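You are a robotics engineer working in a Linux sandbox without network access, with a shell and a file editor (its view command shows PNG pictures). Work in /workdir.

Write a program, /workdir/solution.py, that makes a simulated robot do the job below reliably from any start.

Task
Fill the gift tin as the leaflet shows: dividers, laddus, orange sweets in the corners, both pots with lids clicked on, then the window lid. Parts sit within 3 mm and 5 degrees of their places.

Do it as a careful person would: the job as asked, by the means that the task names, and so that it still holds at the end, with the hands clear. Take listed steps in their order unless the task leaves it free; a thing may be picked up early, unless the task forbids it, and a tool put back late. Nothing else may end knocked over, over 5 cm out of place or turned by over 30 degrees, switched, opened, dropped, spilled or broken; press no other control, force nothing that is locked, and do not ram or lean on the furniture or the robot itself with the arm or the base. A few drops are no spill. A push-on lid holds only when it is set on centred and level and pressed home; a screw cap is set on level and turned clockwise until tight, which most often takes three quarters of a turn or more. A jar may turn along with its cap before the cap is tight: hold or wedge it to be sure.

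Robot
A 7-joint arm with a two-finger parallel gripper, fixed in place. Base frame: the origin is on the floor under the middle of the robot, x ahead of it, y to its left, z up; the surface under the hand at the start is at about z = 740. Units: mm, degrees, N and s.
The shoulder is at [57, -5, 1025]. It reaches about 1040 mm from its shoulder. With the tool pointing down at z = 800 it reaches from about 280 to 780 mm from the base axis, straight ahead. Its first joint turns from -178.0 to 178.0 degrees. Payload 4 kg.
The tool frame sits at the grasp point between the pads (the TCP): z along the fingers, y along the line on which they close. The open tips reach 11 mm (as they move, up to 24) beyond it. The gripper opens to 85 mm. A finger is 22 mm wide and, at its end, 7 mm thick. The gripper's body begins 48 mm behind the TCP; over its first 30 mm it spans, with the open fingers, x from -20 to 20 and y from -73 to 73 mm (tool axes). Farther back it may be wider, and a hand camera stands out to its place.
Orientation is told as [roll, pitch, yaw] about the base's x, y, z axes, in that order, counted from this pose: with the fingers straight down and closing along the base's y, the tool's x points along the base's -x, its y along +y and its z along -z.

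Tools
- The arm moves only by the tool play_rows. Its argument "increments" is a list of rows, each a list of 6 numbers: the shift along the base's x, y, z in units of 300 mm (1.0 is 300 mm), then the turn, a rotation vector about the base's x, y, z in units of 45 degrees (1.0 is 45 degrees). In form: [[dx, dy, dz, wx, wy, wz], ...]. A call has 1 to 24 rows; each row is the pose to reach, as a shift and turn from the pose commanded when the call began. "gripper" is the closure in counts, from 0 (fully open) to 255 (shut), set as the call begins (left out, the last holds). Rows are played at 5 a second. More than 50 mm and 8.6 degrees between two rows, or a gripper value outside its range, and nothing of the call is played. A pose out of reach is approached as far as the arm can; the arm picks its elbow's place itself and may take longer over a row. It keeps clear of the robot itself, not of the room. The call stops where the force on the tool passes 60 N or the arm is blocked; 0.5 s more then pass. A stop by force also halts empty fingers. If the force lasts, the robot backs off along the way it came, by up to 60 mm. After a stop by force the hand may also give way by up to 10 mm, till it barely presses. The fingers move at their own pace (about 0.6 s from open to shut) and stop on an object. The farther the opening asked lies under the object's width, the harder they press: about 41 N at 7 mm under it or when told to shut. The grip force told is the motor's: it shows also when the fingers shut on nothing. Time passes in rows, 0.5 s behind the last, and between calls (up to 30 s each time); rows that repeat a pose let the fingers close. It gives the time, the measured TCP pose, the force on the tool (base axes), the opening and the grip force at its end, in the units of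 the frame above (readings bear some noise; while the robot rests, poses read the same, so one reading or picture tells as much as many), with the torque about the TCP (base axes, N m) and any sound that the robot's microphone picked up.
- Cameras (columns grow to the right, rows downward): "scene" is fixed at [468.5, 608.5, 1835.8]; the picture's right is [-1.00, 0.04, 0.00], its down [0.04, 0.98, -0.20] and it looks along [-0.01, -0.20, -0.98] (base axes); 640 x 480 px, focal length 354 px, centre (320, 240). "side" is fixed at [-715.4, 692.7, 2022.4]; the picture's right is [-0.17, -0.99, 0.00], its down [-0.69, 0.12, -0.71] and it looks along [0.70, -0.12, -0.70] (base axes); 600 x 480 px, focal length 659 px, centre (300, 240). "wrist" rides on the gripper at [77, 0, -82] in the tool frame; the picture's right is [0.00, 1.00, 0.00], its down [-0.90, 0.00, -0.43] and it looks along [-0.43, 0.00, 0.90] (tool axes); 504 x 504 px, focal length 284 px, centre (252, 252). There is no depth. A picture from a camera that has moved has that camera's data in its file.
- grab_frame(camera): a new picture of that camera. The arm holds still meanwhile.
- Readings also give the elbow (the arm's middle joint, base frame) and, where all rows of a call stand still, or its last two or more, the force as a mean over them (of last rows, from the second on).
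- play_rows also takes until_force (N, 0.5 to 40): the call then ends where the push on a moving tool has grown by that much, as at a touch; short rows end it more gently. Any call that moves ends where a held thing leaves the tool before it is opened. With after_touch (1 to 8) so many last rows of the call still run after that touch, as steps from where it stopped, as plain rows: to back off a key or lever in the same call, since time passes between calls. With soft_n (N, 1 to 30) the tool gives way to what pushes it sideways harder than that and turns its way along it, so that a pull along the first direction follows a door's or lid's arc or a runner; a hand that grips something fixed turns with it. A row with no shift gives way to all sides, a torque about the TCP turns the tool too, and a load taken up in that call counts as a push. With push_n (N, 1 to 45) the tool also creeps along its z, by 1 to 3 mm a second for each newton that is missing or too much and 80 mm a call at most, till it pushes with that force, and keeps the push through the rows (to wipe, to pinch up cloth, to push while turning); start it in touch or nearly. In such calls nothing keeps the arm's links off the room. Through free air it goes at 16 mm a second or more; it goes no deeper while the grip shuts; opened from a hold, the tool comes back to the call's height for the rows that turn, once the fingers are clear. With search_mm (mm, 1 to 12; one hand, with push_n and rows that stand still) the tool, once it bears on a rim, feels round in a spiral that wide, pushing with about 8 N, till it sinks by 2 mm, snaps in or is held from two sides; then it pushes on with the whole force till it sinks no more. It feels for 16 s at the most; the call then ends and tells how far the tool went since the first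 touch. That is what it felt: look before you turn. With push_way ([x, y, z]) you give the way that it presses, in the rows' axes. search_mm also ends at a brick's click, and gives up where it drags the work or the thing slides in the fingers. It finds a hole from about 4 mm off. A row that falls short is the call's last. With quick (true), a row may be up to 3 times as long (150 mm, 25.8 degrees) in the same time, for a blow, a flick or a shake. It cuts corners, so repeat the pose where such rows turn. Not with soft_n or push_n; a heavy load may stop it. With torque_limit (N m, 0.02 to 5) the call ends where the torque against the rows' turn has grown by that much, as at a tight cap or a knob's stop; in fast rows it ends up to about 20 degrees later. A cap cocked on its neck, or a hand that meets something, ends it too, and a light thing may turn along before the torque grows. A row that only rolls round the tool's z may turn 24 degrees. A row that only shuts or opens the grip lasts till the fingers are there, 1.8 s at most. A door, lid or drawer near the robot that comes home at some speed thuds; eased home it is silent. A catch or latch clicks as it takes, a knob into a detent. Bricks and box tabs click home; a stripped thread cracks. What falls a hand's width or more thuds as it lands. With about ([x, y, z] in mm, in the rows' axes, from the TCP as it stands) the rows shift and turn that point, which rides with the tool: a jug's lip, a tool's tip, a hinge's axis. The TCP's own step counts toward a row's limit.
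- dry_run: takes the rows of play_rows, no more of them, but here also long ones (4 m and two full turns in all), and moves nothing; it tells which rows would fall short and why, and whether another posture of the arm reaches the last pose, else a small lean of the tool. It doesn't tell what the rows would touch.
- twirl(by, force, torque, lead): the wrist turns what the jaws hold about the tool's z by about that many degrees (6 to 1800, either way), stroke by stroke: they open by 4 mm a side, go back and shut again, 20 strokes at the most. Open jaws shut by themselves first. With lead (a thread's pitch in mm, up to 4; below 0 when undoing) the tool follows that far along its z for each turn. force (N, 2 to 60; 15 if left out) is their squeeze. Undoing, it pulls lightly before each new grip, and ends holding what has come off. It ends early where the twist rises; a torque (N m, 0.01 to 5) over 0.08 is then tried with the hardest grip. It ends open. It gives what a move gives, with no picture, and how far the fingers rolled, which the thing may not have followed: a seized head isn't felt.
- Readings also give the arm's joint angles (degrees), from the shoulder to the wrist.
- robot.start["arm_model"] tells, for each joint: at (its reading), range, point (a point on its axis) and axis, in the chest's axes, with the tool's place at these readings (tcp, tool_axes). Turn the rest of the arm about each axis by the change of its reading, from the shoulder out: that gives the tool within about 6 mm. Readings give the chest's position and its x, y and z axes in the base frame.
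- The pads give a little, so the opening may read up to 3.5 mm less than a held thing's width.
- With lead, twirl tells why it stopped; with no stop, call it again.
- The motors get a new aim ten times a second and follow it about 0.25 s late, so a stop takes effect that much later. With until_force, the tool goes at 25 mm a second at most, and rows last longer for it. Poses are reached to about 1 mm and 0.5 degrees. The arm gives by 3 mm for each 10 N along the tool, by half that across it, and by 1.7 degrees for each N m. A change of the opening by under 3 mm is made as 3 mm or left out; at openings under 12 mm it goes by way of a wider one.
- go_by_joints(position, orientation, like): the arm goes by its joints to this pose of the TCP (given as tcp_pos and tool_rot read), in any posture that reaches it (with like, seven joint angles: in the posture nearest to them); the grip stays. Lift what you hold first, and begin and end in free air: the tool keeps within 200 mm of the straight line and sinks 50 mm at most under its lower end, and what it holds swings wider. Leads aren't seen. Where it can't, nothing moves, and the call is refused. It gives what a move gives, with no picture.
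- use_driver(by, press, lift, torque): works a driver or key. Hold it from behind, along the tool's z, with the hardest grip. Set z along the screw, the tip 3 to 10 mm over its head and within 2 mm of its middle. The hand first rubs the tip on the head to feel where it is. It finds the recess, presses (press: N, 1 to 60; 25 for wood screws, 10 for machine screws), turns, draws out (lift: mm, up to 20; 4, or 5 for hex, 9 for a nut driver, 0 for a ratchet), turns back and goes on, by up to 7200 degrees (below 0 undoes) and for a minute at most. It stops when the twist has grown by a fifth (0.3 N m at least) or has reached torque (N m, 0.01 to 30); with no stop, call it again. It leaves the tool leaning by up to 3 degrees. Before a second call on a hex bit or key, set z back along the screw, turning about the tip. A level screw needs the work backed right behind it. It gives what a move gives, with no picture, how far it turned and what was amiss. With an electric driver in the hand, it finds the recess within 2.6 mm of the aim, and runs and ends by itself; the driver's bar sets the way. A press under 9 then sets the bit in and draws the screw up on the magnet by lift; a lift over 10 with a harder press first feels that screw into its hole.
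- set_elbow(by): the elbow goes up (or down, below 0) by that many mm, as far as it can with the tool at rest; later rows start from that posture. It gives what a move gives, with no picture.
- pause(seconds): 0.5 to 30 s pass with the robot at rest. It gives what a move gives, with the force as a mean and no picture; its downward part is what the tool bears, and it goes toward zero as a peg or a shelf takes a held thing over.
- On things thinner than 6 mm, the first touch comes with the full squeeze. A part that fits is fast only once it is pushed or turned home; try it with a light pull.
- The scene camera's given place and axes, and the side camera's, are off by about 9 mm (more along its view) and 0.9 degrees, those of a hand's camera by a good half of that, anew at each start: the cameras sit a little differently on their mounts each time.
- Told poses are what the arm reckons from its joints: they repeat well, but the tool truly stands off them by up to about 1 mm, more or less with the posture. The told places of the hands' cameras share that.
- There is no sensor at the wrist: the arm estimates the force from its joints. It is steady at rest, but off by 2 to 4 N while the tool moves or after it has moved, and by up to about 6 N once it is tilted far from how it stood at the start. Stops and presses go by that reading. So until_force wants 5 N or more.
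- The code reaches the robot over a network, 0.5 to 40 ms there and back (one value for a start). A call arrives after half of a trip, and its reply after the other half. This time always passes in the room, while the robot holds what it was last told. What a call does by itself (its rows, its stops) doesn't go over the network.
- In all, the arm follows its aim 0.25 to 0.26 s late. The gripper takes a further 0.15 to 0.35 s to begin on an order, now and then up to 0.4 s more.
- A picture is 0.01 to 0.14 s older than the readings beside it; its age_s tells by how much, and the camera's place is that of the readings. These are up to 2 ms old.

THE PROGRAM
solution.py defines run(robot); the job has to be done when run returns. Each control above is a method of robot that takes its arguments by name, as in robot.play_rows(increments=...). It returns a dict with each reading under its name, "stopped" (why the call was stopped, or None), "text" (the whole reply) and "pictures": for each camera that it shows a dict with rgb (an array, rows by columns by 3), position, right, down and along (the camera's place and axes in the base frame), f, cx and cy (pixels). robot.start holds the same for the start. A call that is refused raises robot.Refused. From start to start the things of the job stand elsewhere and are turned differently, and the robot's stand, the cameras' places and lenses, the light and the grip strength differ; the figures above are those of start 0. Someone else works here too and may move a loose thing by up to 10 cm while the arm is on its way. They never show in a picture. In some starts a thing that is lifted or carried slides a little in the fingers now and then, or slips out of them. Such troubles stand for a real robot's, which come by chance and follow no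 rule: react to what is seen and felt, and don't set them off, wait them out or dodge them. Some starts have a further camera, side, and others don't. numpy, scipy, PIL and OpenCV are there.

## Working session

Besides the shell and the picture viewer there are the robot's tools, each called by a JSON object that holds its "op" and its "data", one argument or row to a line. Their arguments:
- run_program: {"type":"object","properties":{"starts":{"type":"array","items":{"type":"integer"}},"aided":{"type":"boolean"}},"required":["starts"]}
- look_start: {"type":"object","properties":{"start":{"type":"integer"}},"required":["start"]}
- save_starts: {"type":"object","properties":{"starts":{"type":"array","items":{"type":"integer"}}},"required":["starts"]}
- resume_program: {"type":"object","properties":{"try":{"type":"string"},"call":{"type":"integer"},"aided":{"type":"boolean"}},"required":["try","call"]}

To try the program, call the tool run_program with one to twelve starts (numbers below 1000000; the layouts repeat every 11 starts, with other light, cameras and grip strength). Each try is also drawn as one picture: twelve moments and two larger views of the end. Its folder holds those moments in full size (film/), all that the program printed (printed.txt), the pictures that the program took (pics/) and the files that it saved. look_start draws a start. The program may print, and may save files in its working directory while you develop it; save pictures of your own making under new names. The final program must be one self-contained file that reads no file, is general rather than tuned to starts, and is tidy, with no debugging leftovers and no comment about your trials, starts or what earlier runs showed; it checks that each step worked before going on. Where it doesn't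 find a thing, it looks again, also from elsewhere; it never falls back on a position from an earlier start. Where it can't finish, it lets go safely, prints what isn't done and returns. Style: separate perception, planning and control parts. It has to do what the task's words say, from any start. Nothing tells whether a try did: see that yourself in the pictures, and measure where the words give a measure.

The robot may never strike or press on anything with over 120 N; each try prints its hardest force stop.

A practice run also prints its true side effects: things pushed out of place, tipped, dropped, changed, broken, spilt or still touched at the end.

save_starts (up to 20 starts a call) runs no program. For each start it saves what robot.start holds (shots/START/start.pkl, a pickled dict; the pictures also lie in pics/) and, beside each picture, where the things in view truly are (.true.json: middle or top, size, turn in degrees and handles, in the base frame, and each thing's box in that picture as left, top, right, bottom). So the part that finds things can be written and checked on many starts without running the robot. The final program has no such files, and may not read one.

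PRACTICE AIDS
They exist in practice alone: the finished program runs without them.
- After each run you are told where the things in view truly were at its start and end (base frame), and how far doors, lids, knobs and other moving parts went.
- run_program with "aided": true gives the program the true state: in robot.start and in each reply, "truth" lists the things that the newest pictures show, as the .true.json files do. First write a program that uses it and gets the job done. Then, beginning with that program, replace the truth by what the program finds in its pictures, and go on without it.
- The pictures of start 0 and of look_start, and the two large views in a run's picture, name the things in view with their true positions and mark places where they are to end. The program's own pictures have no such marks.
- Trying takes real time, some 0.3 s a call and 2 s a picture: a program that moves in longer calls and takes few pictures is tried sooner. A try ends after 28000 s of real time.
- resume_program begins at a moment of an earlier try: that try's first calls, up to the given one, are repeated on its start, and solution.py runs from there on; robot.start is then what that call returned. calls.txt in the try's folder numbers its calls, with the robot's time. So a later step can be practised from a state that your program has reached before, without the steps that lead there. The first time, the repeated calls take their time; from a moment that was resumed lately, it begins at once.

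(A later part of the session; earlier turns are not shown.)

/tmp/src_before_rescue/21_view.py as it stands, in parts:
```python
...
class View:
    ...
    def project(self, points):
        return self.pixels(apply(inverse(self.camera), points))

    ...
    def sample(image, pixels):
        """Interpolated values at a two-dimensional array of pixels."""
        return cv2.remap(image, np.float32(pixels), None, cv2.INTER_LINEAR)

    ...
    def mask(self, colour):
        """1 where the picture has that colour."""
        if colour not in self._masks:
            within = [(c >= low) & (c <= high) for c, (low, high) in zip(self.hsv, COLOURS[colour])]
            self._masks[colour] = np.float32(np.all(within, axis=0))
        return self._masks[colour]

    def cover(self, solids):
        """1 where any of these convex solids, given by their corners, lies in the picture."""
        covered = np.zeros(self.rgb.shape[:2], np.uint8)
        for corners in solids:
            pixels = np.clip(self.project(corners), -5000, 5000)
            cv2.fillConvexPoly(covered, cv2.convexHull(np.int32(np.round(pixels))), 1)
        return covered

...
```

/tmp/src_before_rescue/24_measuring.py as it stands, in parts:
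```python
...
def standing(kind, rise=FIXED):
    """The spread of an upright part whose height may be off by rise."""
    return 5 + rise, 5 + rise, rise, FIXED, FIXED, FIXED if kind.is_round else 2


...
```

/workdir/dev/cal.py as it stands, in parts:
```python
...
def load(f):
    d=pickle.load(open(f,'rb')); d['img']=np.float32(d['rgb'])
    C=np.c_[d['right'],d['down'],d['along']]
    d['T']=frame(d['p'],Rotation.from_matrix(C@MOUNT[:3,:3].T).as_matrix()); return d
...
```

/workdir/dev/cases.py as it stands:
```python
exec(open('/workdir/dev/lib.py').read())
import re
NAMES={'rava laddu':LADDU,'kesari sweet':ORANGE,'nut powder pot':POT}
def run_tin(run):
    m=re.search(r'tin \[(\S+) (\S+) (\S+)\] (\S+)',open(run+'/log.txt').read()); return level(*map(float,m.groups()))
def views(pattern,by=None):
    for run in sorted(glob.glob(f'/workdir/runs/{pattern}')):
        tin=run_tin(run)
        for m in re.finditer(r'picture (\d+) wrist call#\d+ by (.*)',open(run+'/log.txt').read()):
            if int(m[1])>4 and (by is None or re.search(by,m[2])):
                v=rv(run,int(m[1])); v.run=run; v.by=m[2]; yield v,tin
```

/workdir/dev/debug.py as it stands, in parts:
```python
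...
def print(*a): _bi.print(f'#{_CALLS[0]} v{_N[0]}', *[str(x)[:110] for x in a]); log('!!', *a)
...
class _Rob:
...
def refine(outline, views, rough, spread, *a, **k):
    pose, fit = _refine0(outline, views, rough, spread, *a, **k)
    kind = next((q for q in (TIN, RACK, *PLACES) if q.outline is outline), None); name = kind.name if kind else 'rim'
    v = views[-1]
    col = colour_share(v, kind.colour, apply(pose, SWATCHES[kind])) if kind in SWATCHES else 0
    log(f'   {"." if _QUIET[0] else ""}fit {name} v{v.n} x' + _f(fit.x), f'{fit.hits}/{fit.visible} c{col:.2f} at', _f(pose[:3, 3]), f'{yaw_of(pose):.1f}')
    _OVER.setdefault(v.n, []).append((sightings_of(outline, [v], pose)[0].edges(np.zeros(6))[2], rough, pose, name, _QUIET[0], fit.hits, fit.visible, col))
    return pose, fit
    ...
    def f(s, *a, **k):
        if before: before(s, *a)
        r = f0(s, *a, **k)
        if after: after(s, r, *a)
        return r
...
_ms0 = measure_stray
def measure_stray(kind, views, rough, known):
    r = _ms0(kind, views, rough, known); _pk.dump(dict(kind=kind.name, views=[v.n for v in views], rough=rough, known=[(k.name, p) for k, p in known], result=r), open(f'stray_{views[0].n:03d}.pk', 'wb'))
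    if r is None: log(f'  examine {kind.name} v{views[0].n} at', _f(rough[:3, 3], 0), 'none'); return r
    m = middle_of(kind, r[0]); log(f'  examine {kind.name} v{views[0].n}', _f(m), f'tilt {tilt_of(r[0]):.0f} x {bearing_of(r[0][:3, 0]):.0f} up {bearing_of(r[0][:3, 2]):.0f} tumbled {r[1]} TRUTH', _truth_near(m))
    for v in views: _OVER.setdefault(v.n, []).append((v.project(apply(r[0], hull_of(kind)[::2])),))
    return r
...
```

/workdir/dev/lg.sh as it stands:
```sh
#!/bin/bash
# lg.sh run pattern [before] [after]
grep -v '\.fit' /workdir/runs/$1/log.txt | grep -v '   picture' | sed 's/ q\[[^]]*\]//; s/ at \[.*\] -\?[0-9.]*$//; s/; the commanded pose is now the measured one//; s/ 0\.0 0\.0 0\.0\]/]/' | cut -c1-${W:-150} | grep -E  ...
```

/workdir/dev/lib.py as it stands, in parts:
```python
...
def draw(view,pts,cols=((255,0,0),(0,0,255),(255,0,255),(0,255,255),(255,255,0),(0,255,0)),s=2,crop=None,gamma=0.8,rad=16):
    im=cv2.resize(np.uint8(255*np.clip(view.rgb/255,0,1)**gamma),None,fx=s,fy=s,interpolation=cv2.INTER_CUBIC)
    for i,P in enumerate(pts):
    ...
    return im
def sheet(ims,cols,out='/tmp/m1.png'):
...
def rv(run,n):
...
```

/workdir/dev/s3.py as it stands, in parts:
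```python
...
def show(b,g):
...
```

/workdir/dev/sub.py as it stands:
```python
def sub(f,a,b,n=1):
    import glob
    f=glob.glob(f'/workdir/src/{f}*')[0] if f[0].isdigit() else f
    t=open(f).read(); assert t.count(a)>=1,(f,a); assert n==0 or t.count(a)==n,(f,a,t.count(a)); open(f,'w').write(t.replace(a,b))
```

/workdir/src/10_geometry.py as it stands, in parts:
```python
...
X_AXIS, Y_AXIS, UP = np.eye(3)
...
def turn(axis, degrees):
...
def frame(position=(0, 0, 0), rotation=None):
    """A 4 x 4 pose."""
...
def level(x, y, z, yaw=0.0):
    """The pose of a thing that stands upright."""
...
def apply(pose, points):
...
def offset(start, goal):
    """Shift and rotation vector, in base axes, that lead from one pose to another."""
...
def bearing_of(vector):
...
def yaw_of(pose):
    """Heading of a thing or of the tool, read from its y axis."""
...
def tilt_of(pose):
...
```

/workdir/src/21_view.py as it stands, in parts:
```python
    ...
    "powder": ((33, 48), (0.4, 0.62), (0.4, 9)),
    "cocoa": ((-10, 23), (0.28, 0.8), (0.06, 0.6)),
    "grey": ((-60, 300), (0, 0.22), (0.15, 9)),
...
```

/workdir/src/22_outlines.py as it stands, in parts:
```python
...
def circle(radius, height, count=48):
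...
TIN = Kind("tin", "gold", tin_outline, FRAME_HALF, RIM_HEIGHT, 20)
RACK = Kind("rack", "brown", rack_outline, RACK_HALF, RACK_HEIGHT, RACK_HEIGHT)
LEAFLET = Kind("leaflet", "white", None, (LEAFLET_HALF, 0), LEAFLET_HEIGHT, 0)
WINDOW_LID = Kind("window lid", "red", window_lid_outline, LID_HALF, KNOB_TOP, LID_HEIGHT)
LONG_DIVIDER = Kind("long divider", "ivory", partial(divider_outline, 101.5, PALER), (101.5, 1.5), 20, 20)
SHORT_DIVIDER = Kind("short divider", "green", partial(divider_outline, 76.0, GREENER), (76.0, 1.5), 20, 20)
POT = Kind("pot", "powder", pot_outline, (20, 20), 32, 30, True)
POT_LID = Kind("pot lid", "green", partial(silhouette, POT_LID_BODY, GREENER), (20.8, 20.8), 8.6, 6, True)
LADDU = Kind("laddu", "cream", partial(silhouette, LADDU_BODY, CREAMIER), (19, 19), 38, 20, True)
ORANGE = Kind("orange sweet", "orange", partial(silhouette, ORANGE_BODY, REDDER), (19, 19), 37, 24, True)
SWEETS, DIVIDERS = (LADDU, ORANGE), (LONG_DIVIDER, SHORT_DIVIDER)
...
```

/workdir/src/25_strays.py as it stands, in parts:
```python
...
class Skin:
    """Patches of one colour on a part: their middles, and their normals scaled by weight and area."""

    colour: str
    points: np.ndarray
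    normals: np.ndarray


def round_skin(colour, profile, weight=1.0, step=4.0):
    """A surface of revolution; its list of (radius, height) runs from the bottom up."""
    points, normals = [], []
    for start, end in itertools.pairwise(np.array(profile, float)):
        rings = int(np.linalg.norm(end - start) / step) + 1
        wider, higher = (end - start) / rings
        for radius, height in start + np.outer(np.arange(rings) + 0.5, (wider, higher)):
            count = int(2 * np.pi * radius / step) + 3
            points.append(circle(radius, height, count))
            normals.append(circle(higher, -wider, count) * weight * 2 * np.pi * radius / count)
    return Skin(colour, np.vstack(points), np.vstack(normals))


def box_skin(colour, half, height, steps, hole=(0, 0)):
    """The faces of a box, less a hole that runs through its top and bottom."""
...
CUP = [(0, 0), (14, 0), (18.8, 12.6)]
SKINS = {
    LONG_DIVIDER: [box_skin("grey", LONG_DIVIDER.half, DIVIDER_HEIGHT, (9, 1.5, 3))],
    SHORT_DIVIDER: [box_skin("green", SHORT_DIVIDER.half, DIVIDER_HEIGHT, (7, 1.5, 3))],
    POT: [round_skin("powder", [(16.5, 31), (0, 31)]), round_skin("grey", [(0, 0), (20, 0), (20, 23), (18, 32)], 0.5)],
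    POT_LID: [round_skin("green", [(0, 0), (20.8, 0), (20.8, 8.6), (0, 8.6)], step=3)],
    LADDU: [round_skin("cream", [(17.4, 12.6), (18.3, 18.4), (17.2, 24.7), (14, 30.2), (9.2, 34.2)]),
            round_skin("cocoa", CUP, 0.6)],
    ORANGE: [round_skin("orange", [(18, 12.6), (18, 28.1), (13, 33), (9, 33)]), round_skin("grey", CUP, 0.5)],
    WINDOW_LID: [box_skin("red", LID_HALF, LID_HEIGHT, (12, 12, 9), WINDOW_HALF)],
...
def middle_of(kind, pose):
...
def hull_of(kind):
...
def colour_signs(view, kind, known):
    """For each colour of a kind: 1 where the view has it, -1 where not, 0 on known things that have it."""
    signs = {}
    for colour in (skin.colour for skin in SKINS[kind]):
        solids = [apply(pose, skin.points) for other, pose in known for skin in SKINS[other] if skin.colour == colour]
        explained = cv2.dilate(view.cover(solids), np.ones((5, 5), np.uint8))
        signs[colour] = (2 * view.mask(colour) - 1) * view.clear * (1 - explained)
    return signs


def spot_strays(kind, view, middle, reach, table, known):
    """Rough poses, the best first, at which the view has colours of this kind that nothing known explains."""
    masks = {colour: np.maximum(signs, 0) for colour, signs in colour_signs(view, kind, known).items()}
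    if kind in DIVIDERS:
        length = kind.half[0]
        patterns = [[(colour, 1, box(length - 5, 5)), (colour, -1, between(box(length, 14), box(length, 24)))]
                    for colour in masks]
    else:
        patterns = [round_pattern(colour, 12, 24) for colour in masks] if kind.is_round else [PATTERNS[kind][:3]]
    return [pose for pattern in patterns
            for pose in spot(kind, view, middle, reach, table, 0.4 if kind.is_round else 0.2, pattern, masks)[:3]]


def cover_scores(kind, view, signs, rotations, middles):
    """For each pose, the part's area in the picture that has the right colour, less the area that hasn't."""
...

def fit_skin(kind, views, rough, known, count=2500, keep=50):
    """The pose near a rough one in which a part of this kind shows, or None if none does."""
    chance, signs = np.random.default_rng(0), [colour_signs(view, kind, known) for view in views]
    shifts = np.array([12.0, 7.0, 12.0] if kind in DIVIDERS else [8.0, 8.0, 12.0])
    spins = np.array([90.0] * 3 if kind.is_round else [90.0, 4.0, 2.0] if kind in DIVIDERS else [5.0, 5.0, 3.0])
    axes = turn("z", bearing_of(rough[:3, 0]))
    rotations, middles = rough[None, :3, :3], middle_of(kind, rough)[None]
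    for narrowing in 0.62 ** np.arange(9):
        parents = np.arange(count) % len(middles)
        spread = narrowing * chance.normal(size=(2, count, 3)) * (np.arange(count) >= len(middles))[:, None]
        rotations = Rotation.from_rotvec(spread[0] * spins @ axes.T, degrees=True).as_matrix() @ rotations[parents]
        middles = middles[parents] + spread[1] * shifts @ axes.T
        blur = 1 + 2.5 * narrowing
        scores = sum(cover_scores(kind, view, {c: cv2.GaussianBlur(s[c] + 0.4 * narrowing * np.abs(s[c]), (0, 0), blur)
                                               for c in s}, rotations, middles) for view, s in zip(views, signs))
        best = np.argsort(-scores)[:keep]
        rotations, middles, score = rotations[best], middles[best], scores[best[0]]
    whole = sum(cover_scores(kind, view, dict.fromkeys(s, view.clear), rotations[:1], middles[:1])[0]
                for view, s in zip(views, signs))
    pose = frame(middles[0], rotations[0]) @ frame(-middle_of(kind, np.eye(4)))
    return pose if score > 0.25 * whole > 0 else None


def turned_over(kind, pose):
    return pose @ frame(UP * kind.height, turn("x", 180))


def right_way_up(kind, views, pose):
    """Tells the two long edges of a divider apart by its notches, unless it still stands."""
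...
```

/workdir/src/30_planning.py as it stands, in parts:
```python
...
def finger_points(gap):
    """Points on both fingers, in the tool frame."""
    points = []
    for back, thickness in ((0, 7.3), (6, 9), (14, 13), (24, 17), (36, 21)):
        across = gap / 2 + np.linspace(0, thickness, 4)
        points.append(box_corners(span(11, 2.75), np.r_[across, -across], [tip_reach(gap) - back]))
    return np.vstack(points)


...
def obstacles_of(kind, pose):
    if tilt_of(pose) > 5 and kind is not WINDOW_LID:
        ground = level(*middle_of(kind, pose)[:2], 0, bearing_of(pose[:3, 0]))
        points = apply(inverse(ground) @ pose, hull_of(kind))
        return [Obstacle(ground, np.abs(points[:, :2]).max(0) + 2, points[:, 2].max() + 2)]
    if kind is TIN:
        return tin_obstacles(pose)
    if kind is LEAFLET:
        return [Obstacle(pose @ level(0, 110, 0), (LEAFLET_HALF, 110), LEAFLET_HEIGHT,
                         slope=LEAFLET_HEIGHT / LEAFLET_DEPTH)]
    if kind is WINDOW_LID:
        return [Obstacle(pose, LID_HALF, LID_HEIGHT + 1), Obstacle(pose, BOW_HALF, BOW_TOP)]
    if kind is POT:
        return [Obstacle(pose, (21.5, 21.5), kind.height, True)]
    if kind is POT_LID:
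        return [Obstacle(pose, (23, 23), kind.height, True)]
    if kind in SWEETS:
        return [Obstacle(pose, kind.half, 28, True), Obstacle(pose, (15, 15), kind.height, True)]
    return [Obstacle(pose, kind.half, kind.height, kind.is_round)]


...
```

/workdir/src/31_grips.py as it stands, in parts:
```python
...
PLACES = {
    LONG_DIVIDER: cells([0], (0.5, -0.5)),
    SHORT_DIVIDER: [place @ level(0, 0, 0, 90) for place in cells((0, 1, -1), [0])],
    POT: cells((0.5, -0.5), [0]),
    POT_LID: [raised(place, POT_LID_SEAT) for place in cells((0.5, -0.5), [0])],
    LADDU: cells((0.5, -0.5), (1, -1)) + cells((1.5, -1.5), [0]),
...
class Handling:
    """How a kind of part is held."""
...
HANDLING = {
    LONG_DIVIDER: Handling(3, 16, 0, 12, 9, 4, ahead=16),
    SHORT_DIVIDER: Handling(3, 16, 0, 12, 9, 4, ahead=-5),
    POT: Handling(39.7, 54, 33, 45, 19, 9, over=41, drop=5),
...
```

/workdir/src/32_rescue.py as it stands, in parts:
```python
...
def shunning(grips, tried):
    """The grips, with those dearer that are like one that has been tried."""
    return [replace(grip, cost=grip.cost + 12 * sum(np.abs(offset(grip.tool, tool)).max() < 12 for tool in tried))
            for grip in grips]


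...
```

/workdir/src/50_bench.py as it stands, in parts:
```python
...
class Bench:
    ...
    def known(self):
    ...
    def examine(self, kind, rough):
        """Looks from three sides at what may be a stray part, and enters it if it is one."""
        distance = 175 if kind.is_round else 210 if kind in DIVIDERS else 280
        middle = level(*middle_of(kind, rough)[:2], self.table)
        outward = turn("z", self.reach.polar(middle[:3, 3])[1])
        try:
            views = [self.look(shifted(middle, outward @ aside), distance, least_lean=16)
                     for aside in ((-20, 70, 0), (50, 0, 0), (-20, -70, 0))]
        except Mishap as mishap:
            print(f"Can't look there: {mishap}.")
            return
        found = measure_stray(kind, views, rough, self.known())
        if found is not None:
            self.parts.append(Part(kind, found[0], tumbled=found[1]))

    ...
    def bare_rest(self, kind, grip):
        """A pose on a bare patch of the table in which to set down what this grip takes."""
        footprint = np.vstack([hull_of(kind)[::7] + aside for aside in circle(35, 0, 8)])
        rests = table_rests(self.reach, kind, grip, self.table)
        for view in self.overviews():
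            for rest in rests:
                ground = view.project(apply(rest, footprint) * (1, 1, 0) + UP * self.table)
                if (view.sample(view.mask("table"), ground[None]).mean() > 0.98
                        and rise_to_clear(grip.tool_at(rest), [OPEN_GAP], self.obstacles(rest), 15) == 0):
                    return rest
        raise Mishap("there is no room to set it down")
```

```bash
cd /workdir && W=200 dev/lg.sh 017_start22 . | head -42; echo; W=200 dev/lg.sh 018_start24 'examine|take|set_down|rescue|search|!!|sits'
```

```text
===== short divider 0 t=195
  search short divider [702 213 740]
   #1 n=3 z=897.7 e[-0.2 0.0 -0.1 -0.2 -0.1 -0.1] F[-1 -1 0] gap 85.1/85 g0 
   fit rack v1 x[-0.1 0.5 0.0 0.0 0.0 0.9] 66/80 c0.00
   fit short divider v1 x[0.0 0.0 0.0] 0/0 c0.00
   fit short divider v1 x[0.0 0.0 0.0] 0/0 c0.00
   fit short divider v1 x[0.0 0.0 0.0] 0/13 c0.00
   #4 n=3 z=873.7 e[0.1 0.0 0.6 -0.1 -0.4 -0.2] F[-1 0 -2] gap 85.1/85 g0 
   #7 n=3 z=873.1 e[0.4 0.3 0.0 0.0 0.1 0.1] F[-2 0 1] gap 85.1/85 g0 
   #10 n=3 z=873.2 e[0.1 -0.6 0.1 0.1 -0.1 0.3] F[-3 -1 0] gap 85.1/85 g0 
  examine short divider v2 [697.1 220.9 759.7] tilt 88 x 33 up 123 tumbled True TRUTH short divider [697.0, 221.0, 760.0] d[-0.1 0.1 0.3] yaw 33.0 tilt 90
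  rescue short divider 0
!! there is no room to take it
===== short divider 0 t=204
!! it can't be taken as it stands
===== short divider 0 t=204
  rescue short divider 0
  take short divider cost 10.7 at [687.3 236.6 762.1] tilt 0 lean 0 roll -10 twist 12 rise 2.7 gap 24 spin 180 stretch 659 in hand [5.0 1.7 23.4]
   #13 n=5 z=829.0 e[-0.9 0.1 -0.1 -0.1 0.2 -0.1] F[0 1 0] gap 24.4/24 g0 
   #14 n=16 until=7 z=793.8 e[-0.7 1.3 9.0 0.0 0.2 -0.1] F[0 1 3] gap 24.4/24 g0 stopped in row 15: touch
!! the fingers met something on the way down
  forget short divider [687.3 236.6 752.1]
   #15 n=3 z=793.8 e[-0.5 0.0 0.0 -0.1 0.1 -0.1] F[0 1 3] gap 24.4/24 g0 
===== short divider 0 t=213
  search short divider [687 237 752]
   #16 n=3 z=827.4 e[-0.3 0.4 0.2] F[0 1 1] gap 24.4/24 g0 
   #17 n=3 z=909.8 e[0.2 0.1 -0.1 0.1 -0.2 -0.2] F[-1 2 1] gap 85.1/85 g0 
   fit rack v5 x[-0.1 0.6 0.0 0.0 0.0 0.9] 67/80 c0.00
   fit short divider v5 x[0.0 0.0 0.0] 0/9 c0.00
   fit short divider v5 x[0.0 0.0 0.0] 0/0 c0.00
   fit short divider v5 x[0.0 0.0 1.4 0.0 -0.1 0.0] 1/39 c0.00
   #20 n=3 z=872.4 e[0.2 0.5 -0.7 0.0 -0.1 -0.1] F[0 -2 -1] gap 85.1/85 g0 
   #23 n=3 z=872.2 e[0.3 -0.1 -0.9 -0.2 0.2 0.0] F[-1 -1 0] gap 85.1/85 g0 
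   #26 n=3 z=873.1 e[-0.5 0.3 0.0 0.4 -0.2 0.4] F[-1 2 0] gap 85.1/85 g0 
   fit short divider v8 x[-0.3 0.5 -4.2 0.0 0.0 -0.3] 190/264 c1.00
  examine short divider v6 [687.4 236.3 762.1] tilt 0 x 33 up 0 tumbled False TRUTH short divider [687.0, 236.0, 762.0] d[-0.4 -0.3 -0.1] yaw 33.0 tilt 0
  rescue short divider 0
  take short divider cost 11.5 at [687.4 236.3 762.1] tilt 0 lean 0 roll -10 twist 12 rise 2.7 gap 24 spin 180 stretch 673 in hand [-10.0 1.7 23.4]
   #29 n=5 z=828.8 e[-0.5 -0.6 -0.3 -0.2 0.0 -0.3] F[0 1 1] gap 24.1/24 g0 
   #30 n=15 until=7 z=793.8 e[-0.5 1.1 9.0 -0.1 -0.1 0.3] F[-1 1 1] gap 24.1/24 g0 stopped in row 15: touch
!! the fingers met something on the way down
  forget short divider [687.4 236.3 752.1]

  search orange sweet [579 -276 740]
--
  examine orange sweet v2 [578.8 -276.1 771.5] tilt 79 x -82 up 172 tumbled True TRUTH kesari sweet [579.0, -276.0, 769.0] d[0.2 0.1 -2.5] yaw -96.0 tilt 76
  rescue orange sweet 0
--
  take orange sweet cost 18.2 at [578.8 -276.1 771.5] tilt 79 lean 0 roll -0 twist -152 rise 4.6 gap 40 spin 0.0 stretch 592 in hand [0.0 -1.5 17.6]
--
  set_down [535.4 -704.6 743.0] tilt 12 lean 70 twist 0
--
  examine orange sweet v6 [535.2 -707.2 761.2] tilt 50 x -16 up -63 tumbled True TRUTH kesari sweet [535.0, -708.0, 759.0] d[-0.2 -0.8 -2.2] yaw 45.0 tilt 0
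--
  rescue orange sweet 0
--
  take orange sweet cost 8.4 at [535.2 -707.2 761.2] tilt 50 lean 36 roll -0 twist -4 rise 0.0 gap 52 spin 0.0 stretch 660 in hand [0.0 0.0 17.6]
--
  set_down [432.7 -763.9 743.9] tilt 16 lean 70 twist -0
--
  examine orange sweet v10 [448.5 -789.7 762.7] tilt 71 x 70 up 114 tumbled True TRUTH kesari sweet [448.0, -787.0, 759.0] d[-0.5 2.7 -3.7] yaw 48.0 tilt 0
--
  rescue orange sweet 0
--
  take orange sweet cost 7.4 at [448.5 -789.7 762.7] tilt 71 lean 60 roll -0 twist -6 rise 0.0 gap 52 spin 0.0 stretch 607 in hand [0.0 0.0 17.6]
--
  set_down [301.2 -494.2 741.5] tilt 4 lean -10 twist 90
--
  examine orange sweet v14 [297.4 -497.8 760.9] tilt 83 x -64 up 24 tumbled True TRUTH kesari sweet [298.0, -498.0, 759.0] d[0.6 -0.2 -1.9] yaw 123.0 tilt 76
--
  rescue orange sweet 0
--
  take orange sweet cost 3.3 at [297.4 -497.8 760.9] tilt 83 lean -12 roll -0 twist 84 rise 0.0 gap 52 spin 0.0 stretch 565 in hand [0.0 0.0 17.6]
--
  set_down [432.7 -763.9 741.4] tilt 4 lean 70 twist -0
--
  examine orange sweet v18 [435.0 -766.0 759.9] tilt 46 x 65 up -65 tumbled True TRUTH kesari sweet [435.0, -767.0, 759.0] d[0.0 -1.0 -0.9] yaw 66.0 tilt 0
--
  rescue orange sweet 0
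--
  take orange sweet cost 7.3 at [435.0 -766.0 759.9] tilt 46 lean 36 roll -0 twist 4 rise 0.0 gap 52 spin 0.0 stretch 661 in hand [0.0 0.0 17.6]
--
  set_down [535.4 -704.6 743.1] tilt 12 lean 70 twist 0
--
!! stopped in row 5: the held thing left the tool
--
  search orange sweet [429 -754 741]
--
  examine orange sweet v23 [431.2 -765.2 760.4] tilt 48 x -13 up -68 tumbled True TRUTH kesari sweet [431.0, -766.0, 759.0] d[-0.2 -0.8 -1.4] yaw 68.0 tilt 0
  rescue orange sweet 0
--
  take orange sweet cost 8.7 at [431.2 -765.2 760.4] tilt 48 lean 36 roll -0 twist -16 rise 0.0 gap 52 spin 0.0 stretch 668 in hand [0.0 0.0 17.6]
--
  set_down [535.4 -704.6 744.0] tilt 16 lean 70 twist -0
--
  examine orange sweet v27 [549.9 -720.2 760.2] tilt 42 x 12 up -66 tumbled True TRUTH kesari sweet [550.0, -721.0, 759.0] d[0.1 -0.8 -1.2] yaw 94.0 tilt 0
--
  rescue orange sweet 0
--
  take orange sweet cost 6.3 at [549.9 -720.2 760.2] tilt 42 lean 36 roll -0 twist -4 rise 0.0 gap 52 spin 0.0 stretch 679 in hand [0.0 0.0 17.6]
--
  set_down [564.9 -646.1 742.4] tilt 9 lean 70 twist 0
--
  examine orange sweet v31 [581.5 -664.1 759.7] tilt 40 x 116 up -56 tumbled True TRUTH kesari sweet [582.0, -665.0, 758.0] d[0.5 -0.9 -1.7] yaw 110.0 tilt 0
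--
  rescue orange sweet 0
--
  take orange sweet cost 5.6 at [581.5 -664.1 759.7] tilt 40 lean 36 roll -0 twist -8 rise 0.0 gap 52 spin 0.0 stretch 655 in hand [0.0 0.0 17.6]
--
  set_down [485.1 -736.0 741.9] tilt 6 lean 70 twist 0
--
  examine orange sweet v35 [496.2 -752.1 760.1] tilt 41 x 114 up -59 tumbled True TRUTH kesari sweet [496.0, -753.0, 759.0] d[-0.2 -0.9 -1.1] yaw 112.0 tilt 0
--
  rescue orange sweet 0
--
  take orange sweet cost 5.7 at [496.2 -752.1 760.1] tilt 41 lean 36 roll -0 twist -0 rise 0.0 gap 52 spin 0.0 stretch 677 in hand [0.0 0.0 17.6]
--
  set_down [518.6 -679.7 742.0] tilt 7 lean 70 twist -0
--
  examine orange sweet v39 [528.6 -700.7 759.8] tilt 40 x 103 up -49 tumbled True TRUTH kesari sweet [529.0, -701.0, 759.0] d[0.4 -0.3 -0.8] yaw 103.0 tilt 0
```

```bash
cd /workdir && cat > dev/sv.py <<'E'
# sv.py run n n ... : stray views with masks
exec(open('/workdir/dev/cases.py').read())
KN={k.name:k for k in (TIN,RACK,LEAFLET,*PLACES)}
def stray(run,n):
    d=pickle.load(open(f'/workdir/runs/{run}/stray_{n:03d}.pk','rb')); d['kind']=KN[d['kind']]; d['views']=[rv('/workdir/runs/'+run,i) for i in d['views']]; d['known']=[(KN[k],p) for k,p in d['known']]; return d
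def panel(d,pose=None,s=2,w=120):
    kind=d['kind']; pose=pose if pose is not None else d['result'][0] if d['result'] else d['rough']; ims=[]
    for v in d['views']:
        pts=[]
        for sk in SKINS[kind]:
            P=apply(pose,sk.points); n=sk.normals@pose[:3,:3].T; pts.append(v.project(P[((v.camera[:3,3]-P)*n).sum(1)>0]))
        c=(v.project(middle_of(kind,pose)),w,w); ims.append(draw(v,pts,cols=((255,0,255),(0,255,255)),s=s,rad=9,crop=c))
        keep=v.rgb; m=np.zeros_like(keep)
        for i,sk in enumerate(SKINS[kind]): m[...,i]=v.mask(sk.colour)*255
        v.rgb=m*.7+keep*.3; ims.append(draw(v,[],s=s,crop=c)); v.rgb=keep
    return ims
if len(sys.argv)>2 and sys.argv[0].endswith('sv.py'):
    ims=[]
    for n in sys.argv[2:]:
        d=stray(sys.argv[1],int(n)); ims+=panel(d) if d['kind'].is_round else panel(d,s=.5,w=500)
    sheet(ims,6)
E
python dev/sv.py 018_start24 6 10 14 39
```

```text
(no output)
```

View /tmp/m1.png

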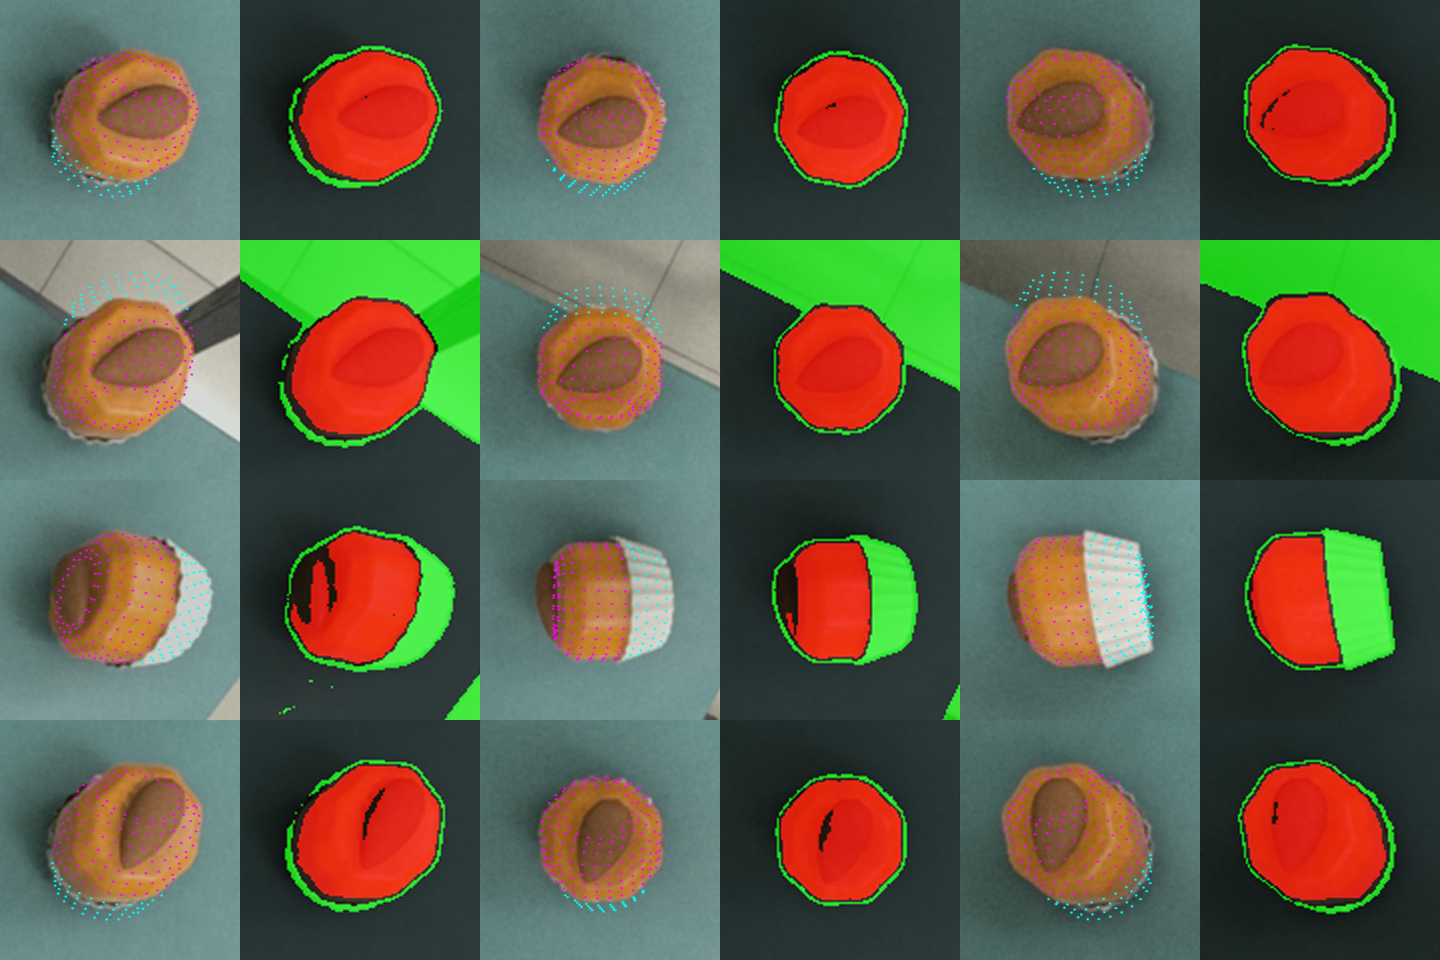

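```bash
cd /workdir && python - <<'E'
exec(open('dev/sub.py').read())
sub('21','''    "cocoa":''','''    "warm": ((10, 78), (0.13, 1), (0.12, 9)),
    "cocoa":''')
sub('25','''    """Patches of one colour on a part: their middles, and their normals scaled by weight and area."""

    colour: str
    points: np.ndarray
    normals: np.ndarray
''','''    """Patches of one colour on a part: their middles, and their normals scaled by their areas."""

    colour: str
    points: np.ndarray
    normals: np.ndarray
    reward: float = 1.0  # less for a colour that other things have too
''')
sub('25','def round_skin(colour, profile, weight=1.0, step=4.0):','def round_skin(colour, profile, reward=1.0, step=4.0):')
sub('25','circle(higher, -wider, count) * weight * 2','circle(higher, -wider, count) * 2')
sub('25','''    return Skin(colour, np.vstack(points), np.vstack(normals))


def box_skin''','''    return Skin(colour, np.vstack(points), np.vstack(normals), reward)


def box_skin''')
sub('25','''            round_skin("cocoa", CUP, 0.6)],''','''            round_skin("cocoa", CUP, 0.6), round_skin("warm", [(9.2, 34.2), (5, 37), (0, 38)])],''')
sub('25','''(13, 33), (9, 33)]), round_skin("grey", CUP, 0.5)],''','''(13, 33)]),
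             round_skin("grey", CUP, 0.3), round_skin("warm", [(13, 33), (0, 35)])],''')
sub('25','''    """For each colour of a kind: 1 where the view has it, -1 where not, 0 on known things that have it."""
    signs = {}
    for colour in (skin.colour for skin in SKINS[kind]):
        solids = [apply(pose, skin.points) for other, pose in known for skin in SKINS[other] if skin.colour == colour]
        explained = cv2.dilate(view.cover(solids), np.ones((5, 5), np.uint8))
        signs[colour] = (2 * view.mask(colour) - 1) * view.clear * (1 - explained)
    return signs
''','''    """For each colour of a kind: above 0 where the view has it, -1 where not, 0 on known things that have it."""
    signs = {}
    for skin in SKINS[kind]:
        solids = [apply(pose, own.points) for other, pose in known for own in SKINS[other] if own.colour == skin.colour]
        explained = cv2.dilate(view.cover(solids), np.ones((5, 5), np.uint8))
        signs[skin.colour] = ((1 + skin.reward) * view.mask(skin.colour) - 1) * view.clear * (1 - explained)
    return signs
''')
sub('25','''    masks = {colour: np.maximum(signs, 0) for colour, signs in colour_signs(view, kind, known).items()}''','''    masks = {colour: np.float32(signs > 0) for colour, signs in list(colour_signs(view, kind, known).items())[:2]}''')
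sub('30','((0, 7.3), (6, 9), (14, 13), (24, 17), (36, 21))','((0, 7.3), (3, 8.1), (6, 9), (10, 11), (14, 13), (19, 15), (24, 17), (36, 21))')
sub('30','points[:, 2].max() + 2)]','points[:, 2].max() + 1)]')
sub('31','''    LONG_DIVIDER: Handling(3, 16, 0, 12, 9, 4, ahead=16),
    SHORT_DIVIDER: Handling(3, 16, 0, 12, 9, 4, ahead=-5),''','''    LONG_DIVIDER: Handling(3, 16, 0, 12, 9, 6, ahead=16),
    SHORT_DIVIDER: Handling(3, 16, 0, 12, 9, 6, ahead=-5),''')
sub('32','''    return [replace(grip, cost=grip.cost + 12 * sum(np.abs(offset(grip.tool, tool)).max() < 12 for tool in tried))
            for grip in grips]''','''    def repeats(grip):
        return sum(np.all(np.abs(offset(grip.tool, tool)) < (30, 30, 30, 8, 8, 8)) for tool in tried)

    return [replace(grip, cost=grip.cost + 10 * repeats(grip)) for grip in grips]''')
sub('50','''        footprint = np.vstack([hull_of(kind)[::7] + aside for aside in circle(35, 0, 8)])
''','''        spare = np.vstack([circle(radius, 0, 8) for radius in ((30, 60, 90) if kind.is_round else [30])])
''')
sub('50','''                ground = view.project(apply(rest, footprint) * (1, 1, 0) + UP * self.table)
                if (view.sample(view.mask("table"), ground[None]).mean() > 0.98''','''                ground = apply(rest, hull_of(kind)[::9, None]) * (1, 1, 0) + UP * self.table + spare
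                if (view.sample(view.mask("table"), view.project(ground)).mean() > 0.99''')
E
cat > dev/s4.py <<'E'
# re-run measure_stray on all saved stray cases and compare with the truth
exec(open('/workdir/dev/sv.py').read())
from multiprocessing import Pool
TN={LADDU:'laddu',ORANGE:'kesari',POT:'nut powder pot',POT_LID:'lid',LONG_DIVIDER:'long',SHORT_DIVIDER:'short',WINDOW_LID:'lid'}
def one(f):
    run,n=f.split('/')[-2],int(f[-6:-3]); d=stray(run,n); k=d['kind']
    r=measure_stray(k,d['views'],d['rough'],d['known']); m=middle_of(k,r[0] if r else d['rough'])
    ts=[t for t in d['views'][1].truth or [] if 'centre' in t and TN[k] in t['name']]
    t=min(ts,key=lambda t:np.linalg.norm(t['centre']-m)) if ts else None
    s=f'{run} {n:3d} {k.name[:6]:6} '+('none' if r is None else f'tilt {tilt_of(r[0]):3.0f} {"T" if r[1] else "U"}')
    bad=t is None
    if t: e=m-t['centre']; s+=f' | true tilt {t.get("tilt",0):3.0f} err {e.round(1)} z {t["centre"][2]}'; bad=(np.linalg.norm(e)<35) if r is None else (np.abs(e).max()>3.5 or abs(tilt_of(r[0])-t.get('tilt',0))>12 or (r[1] and t.get('tilt',0)<3))
    return s,bad
if __name__=='__main__':
    fs=sorted(f for p in sys.argv[1].split(',') for f in glob.glob(f'/workdir/runs/{p}*/stray_*.pk'))
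    cv2.setNumThreads(1)
    with Pool(8) as P: R=P.map(one,fs)
    for s,bad in R:
        if bad or 'all' in sys.argv: print(s,'  <<<' if bad else '')
    print(len(R),'cases',sum(b for _,b in R),'flagged')
E
nproc; OMP_NUM_THREADS=1 python dev/s4.py 018 all
```

```text
2
018_start24   2 orange tilt  70 T | true tilt  76 err [-2.  -0.1  3.1] z 769.0 
018_start24   6 orange tilt   0 U | true tilt   0 err [ 0.6 -0.  -0.1] z 759.0 
018_start24  10 orange tilt  56 T | true tilt   0 err [-0.1 -1.5  3.1] z 759.0   <<<
018_start24  14 orange tilt  79 T | true tilt  76 err [0.3 0.6 1.7] z 759.0 
018_start24  18 orange tilt   0 U | true tilt   0 err [ 0.5  0.1 -0.6] z 759.0 
018_start24  23 orange tilt   0 U | true tilt   0 err [ 0.6 -0.1 -0.2] z 759.0 
018_start24  27 orange tilt   0 U | true tilt   0 err [0.1 0.4 0.3] z 759.0 
018_start24  31 orange tilt   0 U | true tilt   0 err [-0.2  0.3  0.8] z 758.0 
018_start24  35 orange tilt   0 U | true tilt   0 err [0.6 0.3 0.2] z 759.0 
018_start24  39 orange tilt   0 U | true tilt   0 err [ 0.1 -0.2 -0. ] z 759.0 
10 cases 1 flagged
```

```bash
cd /workdir && cat > /tmp/a.py <<'E'
exec(open('/workdir/dev/sv.py').read())
for n in (10,6,2,14):
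  d=stray('018_start24',n); k=d['kind']; V=d['views']
  for rew in (0.3,0.1,0.0):
    SKINS[k][1].reward=rew
    p=fit_skin(k,V,d['rough'],d['known']); S=[colour_signs(v,k,d['known']) for v in V]
    def sc(p): return sum(cover_scores(k,v,{c:cv2.GaussianBlur(s[c],(0,0),1) for c in s},p[None,:3,:3],middle_of(k,p)[None])[0] for v,s in zip(V,S))
    up=level(*middle_of(k,p)-UP*18.5); up,_=refine(k.outline,V,up,standing(k,3),(7,3,2))
    print(n,rew,round(tilt_of(p)),middle_of(k,p),round(sc(p)),round(sc(up)),_.share)
E
python /tmp/a.py
```

```text
10 0.3 56 [ 447.9  -788.45  762.11] 9934 9740 0.7569444444444444
10 0.1 6 [ 447.9  -788.25  758.36] 9823 9743 0.7569444444444444
10 0.0 7 [ 448.12 -788.26  758.29] 9826 9742 0.75
6 0.3 4 [ 535.81 -708.46  758.43] 9099 9064 0.7777777777777778
6 0.1 3 [ 535.75 -708.36  758.56] 9100 9064 0.7777777777777778
6 0.0 2 [ 535.66 -708.39  758.49] 9102 9066 0.7777777777777778
2 0.3 70 [ 576.97 -276.08  772.15] 9150 5955 0.25
2 0.1 55 [ 573.67 -275.97  773.9 ] 8686 6136 0.1736111111111111
2 0.0 41 [ 571.16 -275.9   777.45] 8514 7029 0.1736111111111111
14 0.3 79 [ 298.34 -497.42  760.67] 8142 4343 0.4236111111111111
14 0.1 76 [ 298.88 -497.24  760.78] 7571 4343 0.4166666666666667
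14 0.0 75 [ 298.85 -497.14  761.09] 7292 4344 0.4236111111111111
```

```bash
cd /workdir && python - <<'E'
exec(open('dev/sub.py').read())
sub('25','round_skin("grey", CUP, 0.3)','round_skin("grey", CUP, 0.6)')
t=open('src/25_strays.py').read()
a=t.index('def fit_skin('); b=t.index('def turned_over(')
t=t[:a]+'''def cover_of(kind, views, signs, pose):
    return sum(cover_scores(kind, view, own, pose[None, :3, :3], middle_of(kind, pose)[None])[0]
               for view, own in zip(views, signs))


def fit_skin(kind, views, signs, rough, count=2500, keep=50):
    """The pose near a rough one in which a part of this kind best covers its colours."""
    chance = np.random.default_rng(0)
    shifts = np.array([12.0, 7.0, 12.0] if kind in DIVIDERS else [8.0, 8.0, 12.0])
    spins = np.array([90.0] * 3 if kind.is_round else [90.0, 4.0, 2.0] if kind in DIVIDERS else [5.0, 5.0, 3.0])
    axes = turn("z", bearing_of(rough[:3, 0]))
    rotations, middles = rough[None, :3, :3], middle_of(kind, rough)[None]
    for narrowing in 0.62 ** np.arange(9):
        parents = np.arange(count) % len(middles)
        spread = narrowing * chance.normal(size=(2, count, 3)) * (np.arange(count) >= len(middles))[:, None]
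        rotations = Rotation.from_rotvec(spread[0] * spins @ axes.T, degrees=True).as_matrix() @ rotations[parents]
        middles = middles[parents] + spread[1] * shifts @ axes.T
        scores = 0
        for view, own in zip(views, signs):
            lenient = {colour: cv2.GaussianBlur(sign + 0.4 * narrowing * np.abs(sign), (0, 0), 1 + 2.5 * narrowing)
                       for colour, sign in own.items()}
            scores = scores + cover_scores(kind, view, lenient, rotations, middles)
        best = np.argsort(-scores)[:keep]
        rotations, middles = rotations[best], middles[best]
    return frame(middles[0], rotations[0]) @ frame(-middle_of(kind, np.eye(4)))


'''+t[b:]
a=t.index('def measure_stray(')
t=t[:a]+'''def measure_stray(kind, views, rough, known, table):
    """The pose of a part near a rough one and whether it lies tumbled; None if it doesn't show."""
    signs = [colour_signs(view, kind, known) for view in views]
    pose = fit_skin(kind, views, signs, rough)
    cover = cover_of(kind, views, signs, pose)
    if cover <= 0.25 * cover_of(kind, views, [dict.fromkeys(signs[0], view.clear) for view in views], pose):
        return None
    if kind in DIVIDERS + (POT_LID,):
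        pose = right_way_up(kind, views, pose)
    upright = level(*middle_of(kind, pose) - middle_of(kind, np.eye(4)), bearing_of(pose[:3, 0]))
    upright, fit = refine(kind.outline, views, upright, standing(kind, 3), (7, 3, 2))
    as_good = kind.is_round and upright[2, 3] < table + 12 and cover_of(kind, views, signs, upright) > 0.87 * cover
    if fit.share > 0.55 and (tilt_of(pose) < 16 or as_good):
        return level(*upright[:3, 3], yaw_of(upright)), False
    return pose, True
'''
open('src/25_strays.py','w').write(t)
sub('50','measure_stray(kind, views, rough, self.known())','measure_stray(kind, views, rough, self.known(), self.table)')
sub('dev/debug.py','def measure_stray(kind, views, rough, known):\n    r = _ms0(kind, views, rough, known);','def measure_stray(kind, views, rough, known, table):\n    r = _ms0(kind, views, rough, known, table);')
sub('dev/s4.py',"d['rough'],d['known'])","d['rough'],d['known'],740.6)"); sub('dev/s4.py','Pool(8)','Pool(2)')
E
OMP_NUM_THREADS=1 python dev/s4.py 018,017 all; dev/build.sh dev/debug.py dev/resume.py dev/t6.py
```

```text
017_start22   2 short  tilt  87 T | true tilt  90 err [-0.3 -0.4 -0.2] z 760.0 
017_start22   6 short  tilt   0 U | true tilt   0 err [0.5 0.3 0.1] z 762.0 
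017_start22  10 short  tilt   0 U | true tilt   0 err [ 0.1  0.8 -0.3] z 762.0 
017_start22  14 short  tilt   0 U | true tilt   0 err [ 0.2  0.8 -0.1] z 762.0 
017_start22  18 short  tilt   0 U | true tilt   0 err [ 0.2  0.7 -0.4] z 762.0 
018_start24   2 orange tilt  74 T | true tilt  76 err [-1.3  0.   2.3] z 769.0 
018_start24   6 orange tilt   0 U | true tilt   0 err [ 0.6 -0.1 -0.2] z 759.0 
018_start24  10 orange tilt   0 U | true tilt   0 err [-0.2 -0.4 -0.3] z 759.0 
018_start24  14 orange tilt  81 T | true tilt  76 err [-0.1  0.4  1.8] z 759.0 
018_start24  18 orange tilt   0 U | true tilt   0 err [ 0.4  0.1 -0.5] z 759.0 
018_start24  23 orange tilt   0 U | true tilt   0 err [ 0.7 -0.1 -0. ] z 759.0 
018_start24  27 orange tilt   0 U | true tilt   0 err [0.  0.4 0.1] z 759.0 
018_start24  31 orange tilt   0 U | true tilt   0 err [-0.3  0.3  0.8] z 758.0 
018_start24  35 orange tilt   0 U | true tilt   0 err [0.6 0.3 0.3] z 759.0 
018_start24  39 orange tilt   0 U | true tilt   0 err [ 0.1 -0.2  0.2] z 759.0 
15 cases 0 flagged
```

{"op": "resume_program", "data": {
  "try": "013_start22",
  "call": 90,
  "aided": true
}}

```text
start 22: the program ran to its end; ended at 449 s after 130 calls; force stops 0; side effects: none; picture: runs/019_start22/film.png
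truly, at the start (base frame, mm): long divider middle [643.0, 304.0, 762.0], turned 33.0 degrees; long divider middle [658.0, 282.0, 762.0], turned 33.0 degrees; short divider middle [673.0, 259.0, 762.0], turned 33.0 degrees; short divider middle [687.0, 236.0, 762.0], turned 33.0 degrees; short divider middle [702.0, 214.0, 762.0], turned 33.0 degrees; rava laddu middle [134.0, 655.0, 762.0], turned -42.0 degrees; rava laddu middle [184.0, 609.0, 762.0], turned -42.0 degrees; rava laddu middle [233.0, 564.0, 762.0], turned -42.0 degrees; rava laddu middle [283.0, 519.0, 762.0], turned -42.0 degrees; rava laddu middle [180.0, 705.0, 762.0], turned -42.0 degrees; rava laddu middle [230.0, 660.0, 762.0], turned -42.0 degrees; kesari sweet middle [279.0, 614.0, 762.0], turned -42.0 degrees; kesari sweet middle [328.0, 569.0, 762.0], turned -42.0 degrees; kesari sweet middle [226.0, 755.0, 762.0], turned -42.0 degrees; kesari sweet middle [276.0, 710.0, 762.0], turned -42.0 degrees; nut powder pot middle [325.0, 664.0, 760.0], turned -42.0 degrees
truly, at the end (base frame, mm): long divider middle [537.0, 467.0, 760.0], turned 135.0 degrees; long divider middle [501.0, 431.0, 760.0], turned 135.0 degrees; short divider middle [483.0, 485.0, 760.0], turned 45.0 degrees; short divider middle [519.0, 449.0, 760.0], turned 45.0 degrees; short divider middle [555.0, 413.0, 760.0], turned 45.0 degrees; rava laddu middle [134.0, 655.0, 762.0], turned -42.0 degrees; rava laddu middle [184.0, 609.0, 762.0], turned -42.0 degrees; rava laddu middle [233.0, 564.0, 762.0], turned -42.0 degrees; rava laddu middle [283.0, 519.0, 762.0], turned -42.0 degrees; rava laddu middle [180.0, 705.0, 762.0], turned -42.0 degrees; rava laddu middle [230.0, 660.0, 762.0], turned -42.0 degrees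; kesari sweet middle [279.0, 614.0, 762.0], turned -42.0 degrees; kesari sweet middle [328.0, 569.0, 762.0], turned -42.0 degrees; kesari sweet middle [226.0, 755.0, 762.0], turned -42.0 degrees; kesari sweet middle [276.0, 710.0, 762.0], turned -42.0 degrees; nut powder pot middle [325.0, 664.0, 760.0], turned -42.0 degrees
#12 v4 there is no room to take it
solution.py:932: RuntimeWarning: invalid value encountered in arcsin
  return -np.degrees(np.arcsin(tool[2, 1]))
```

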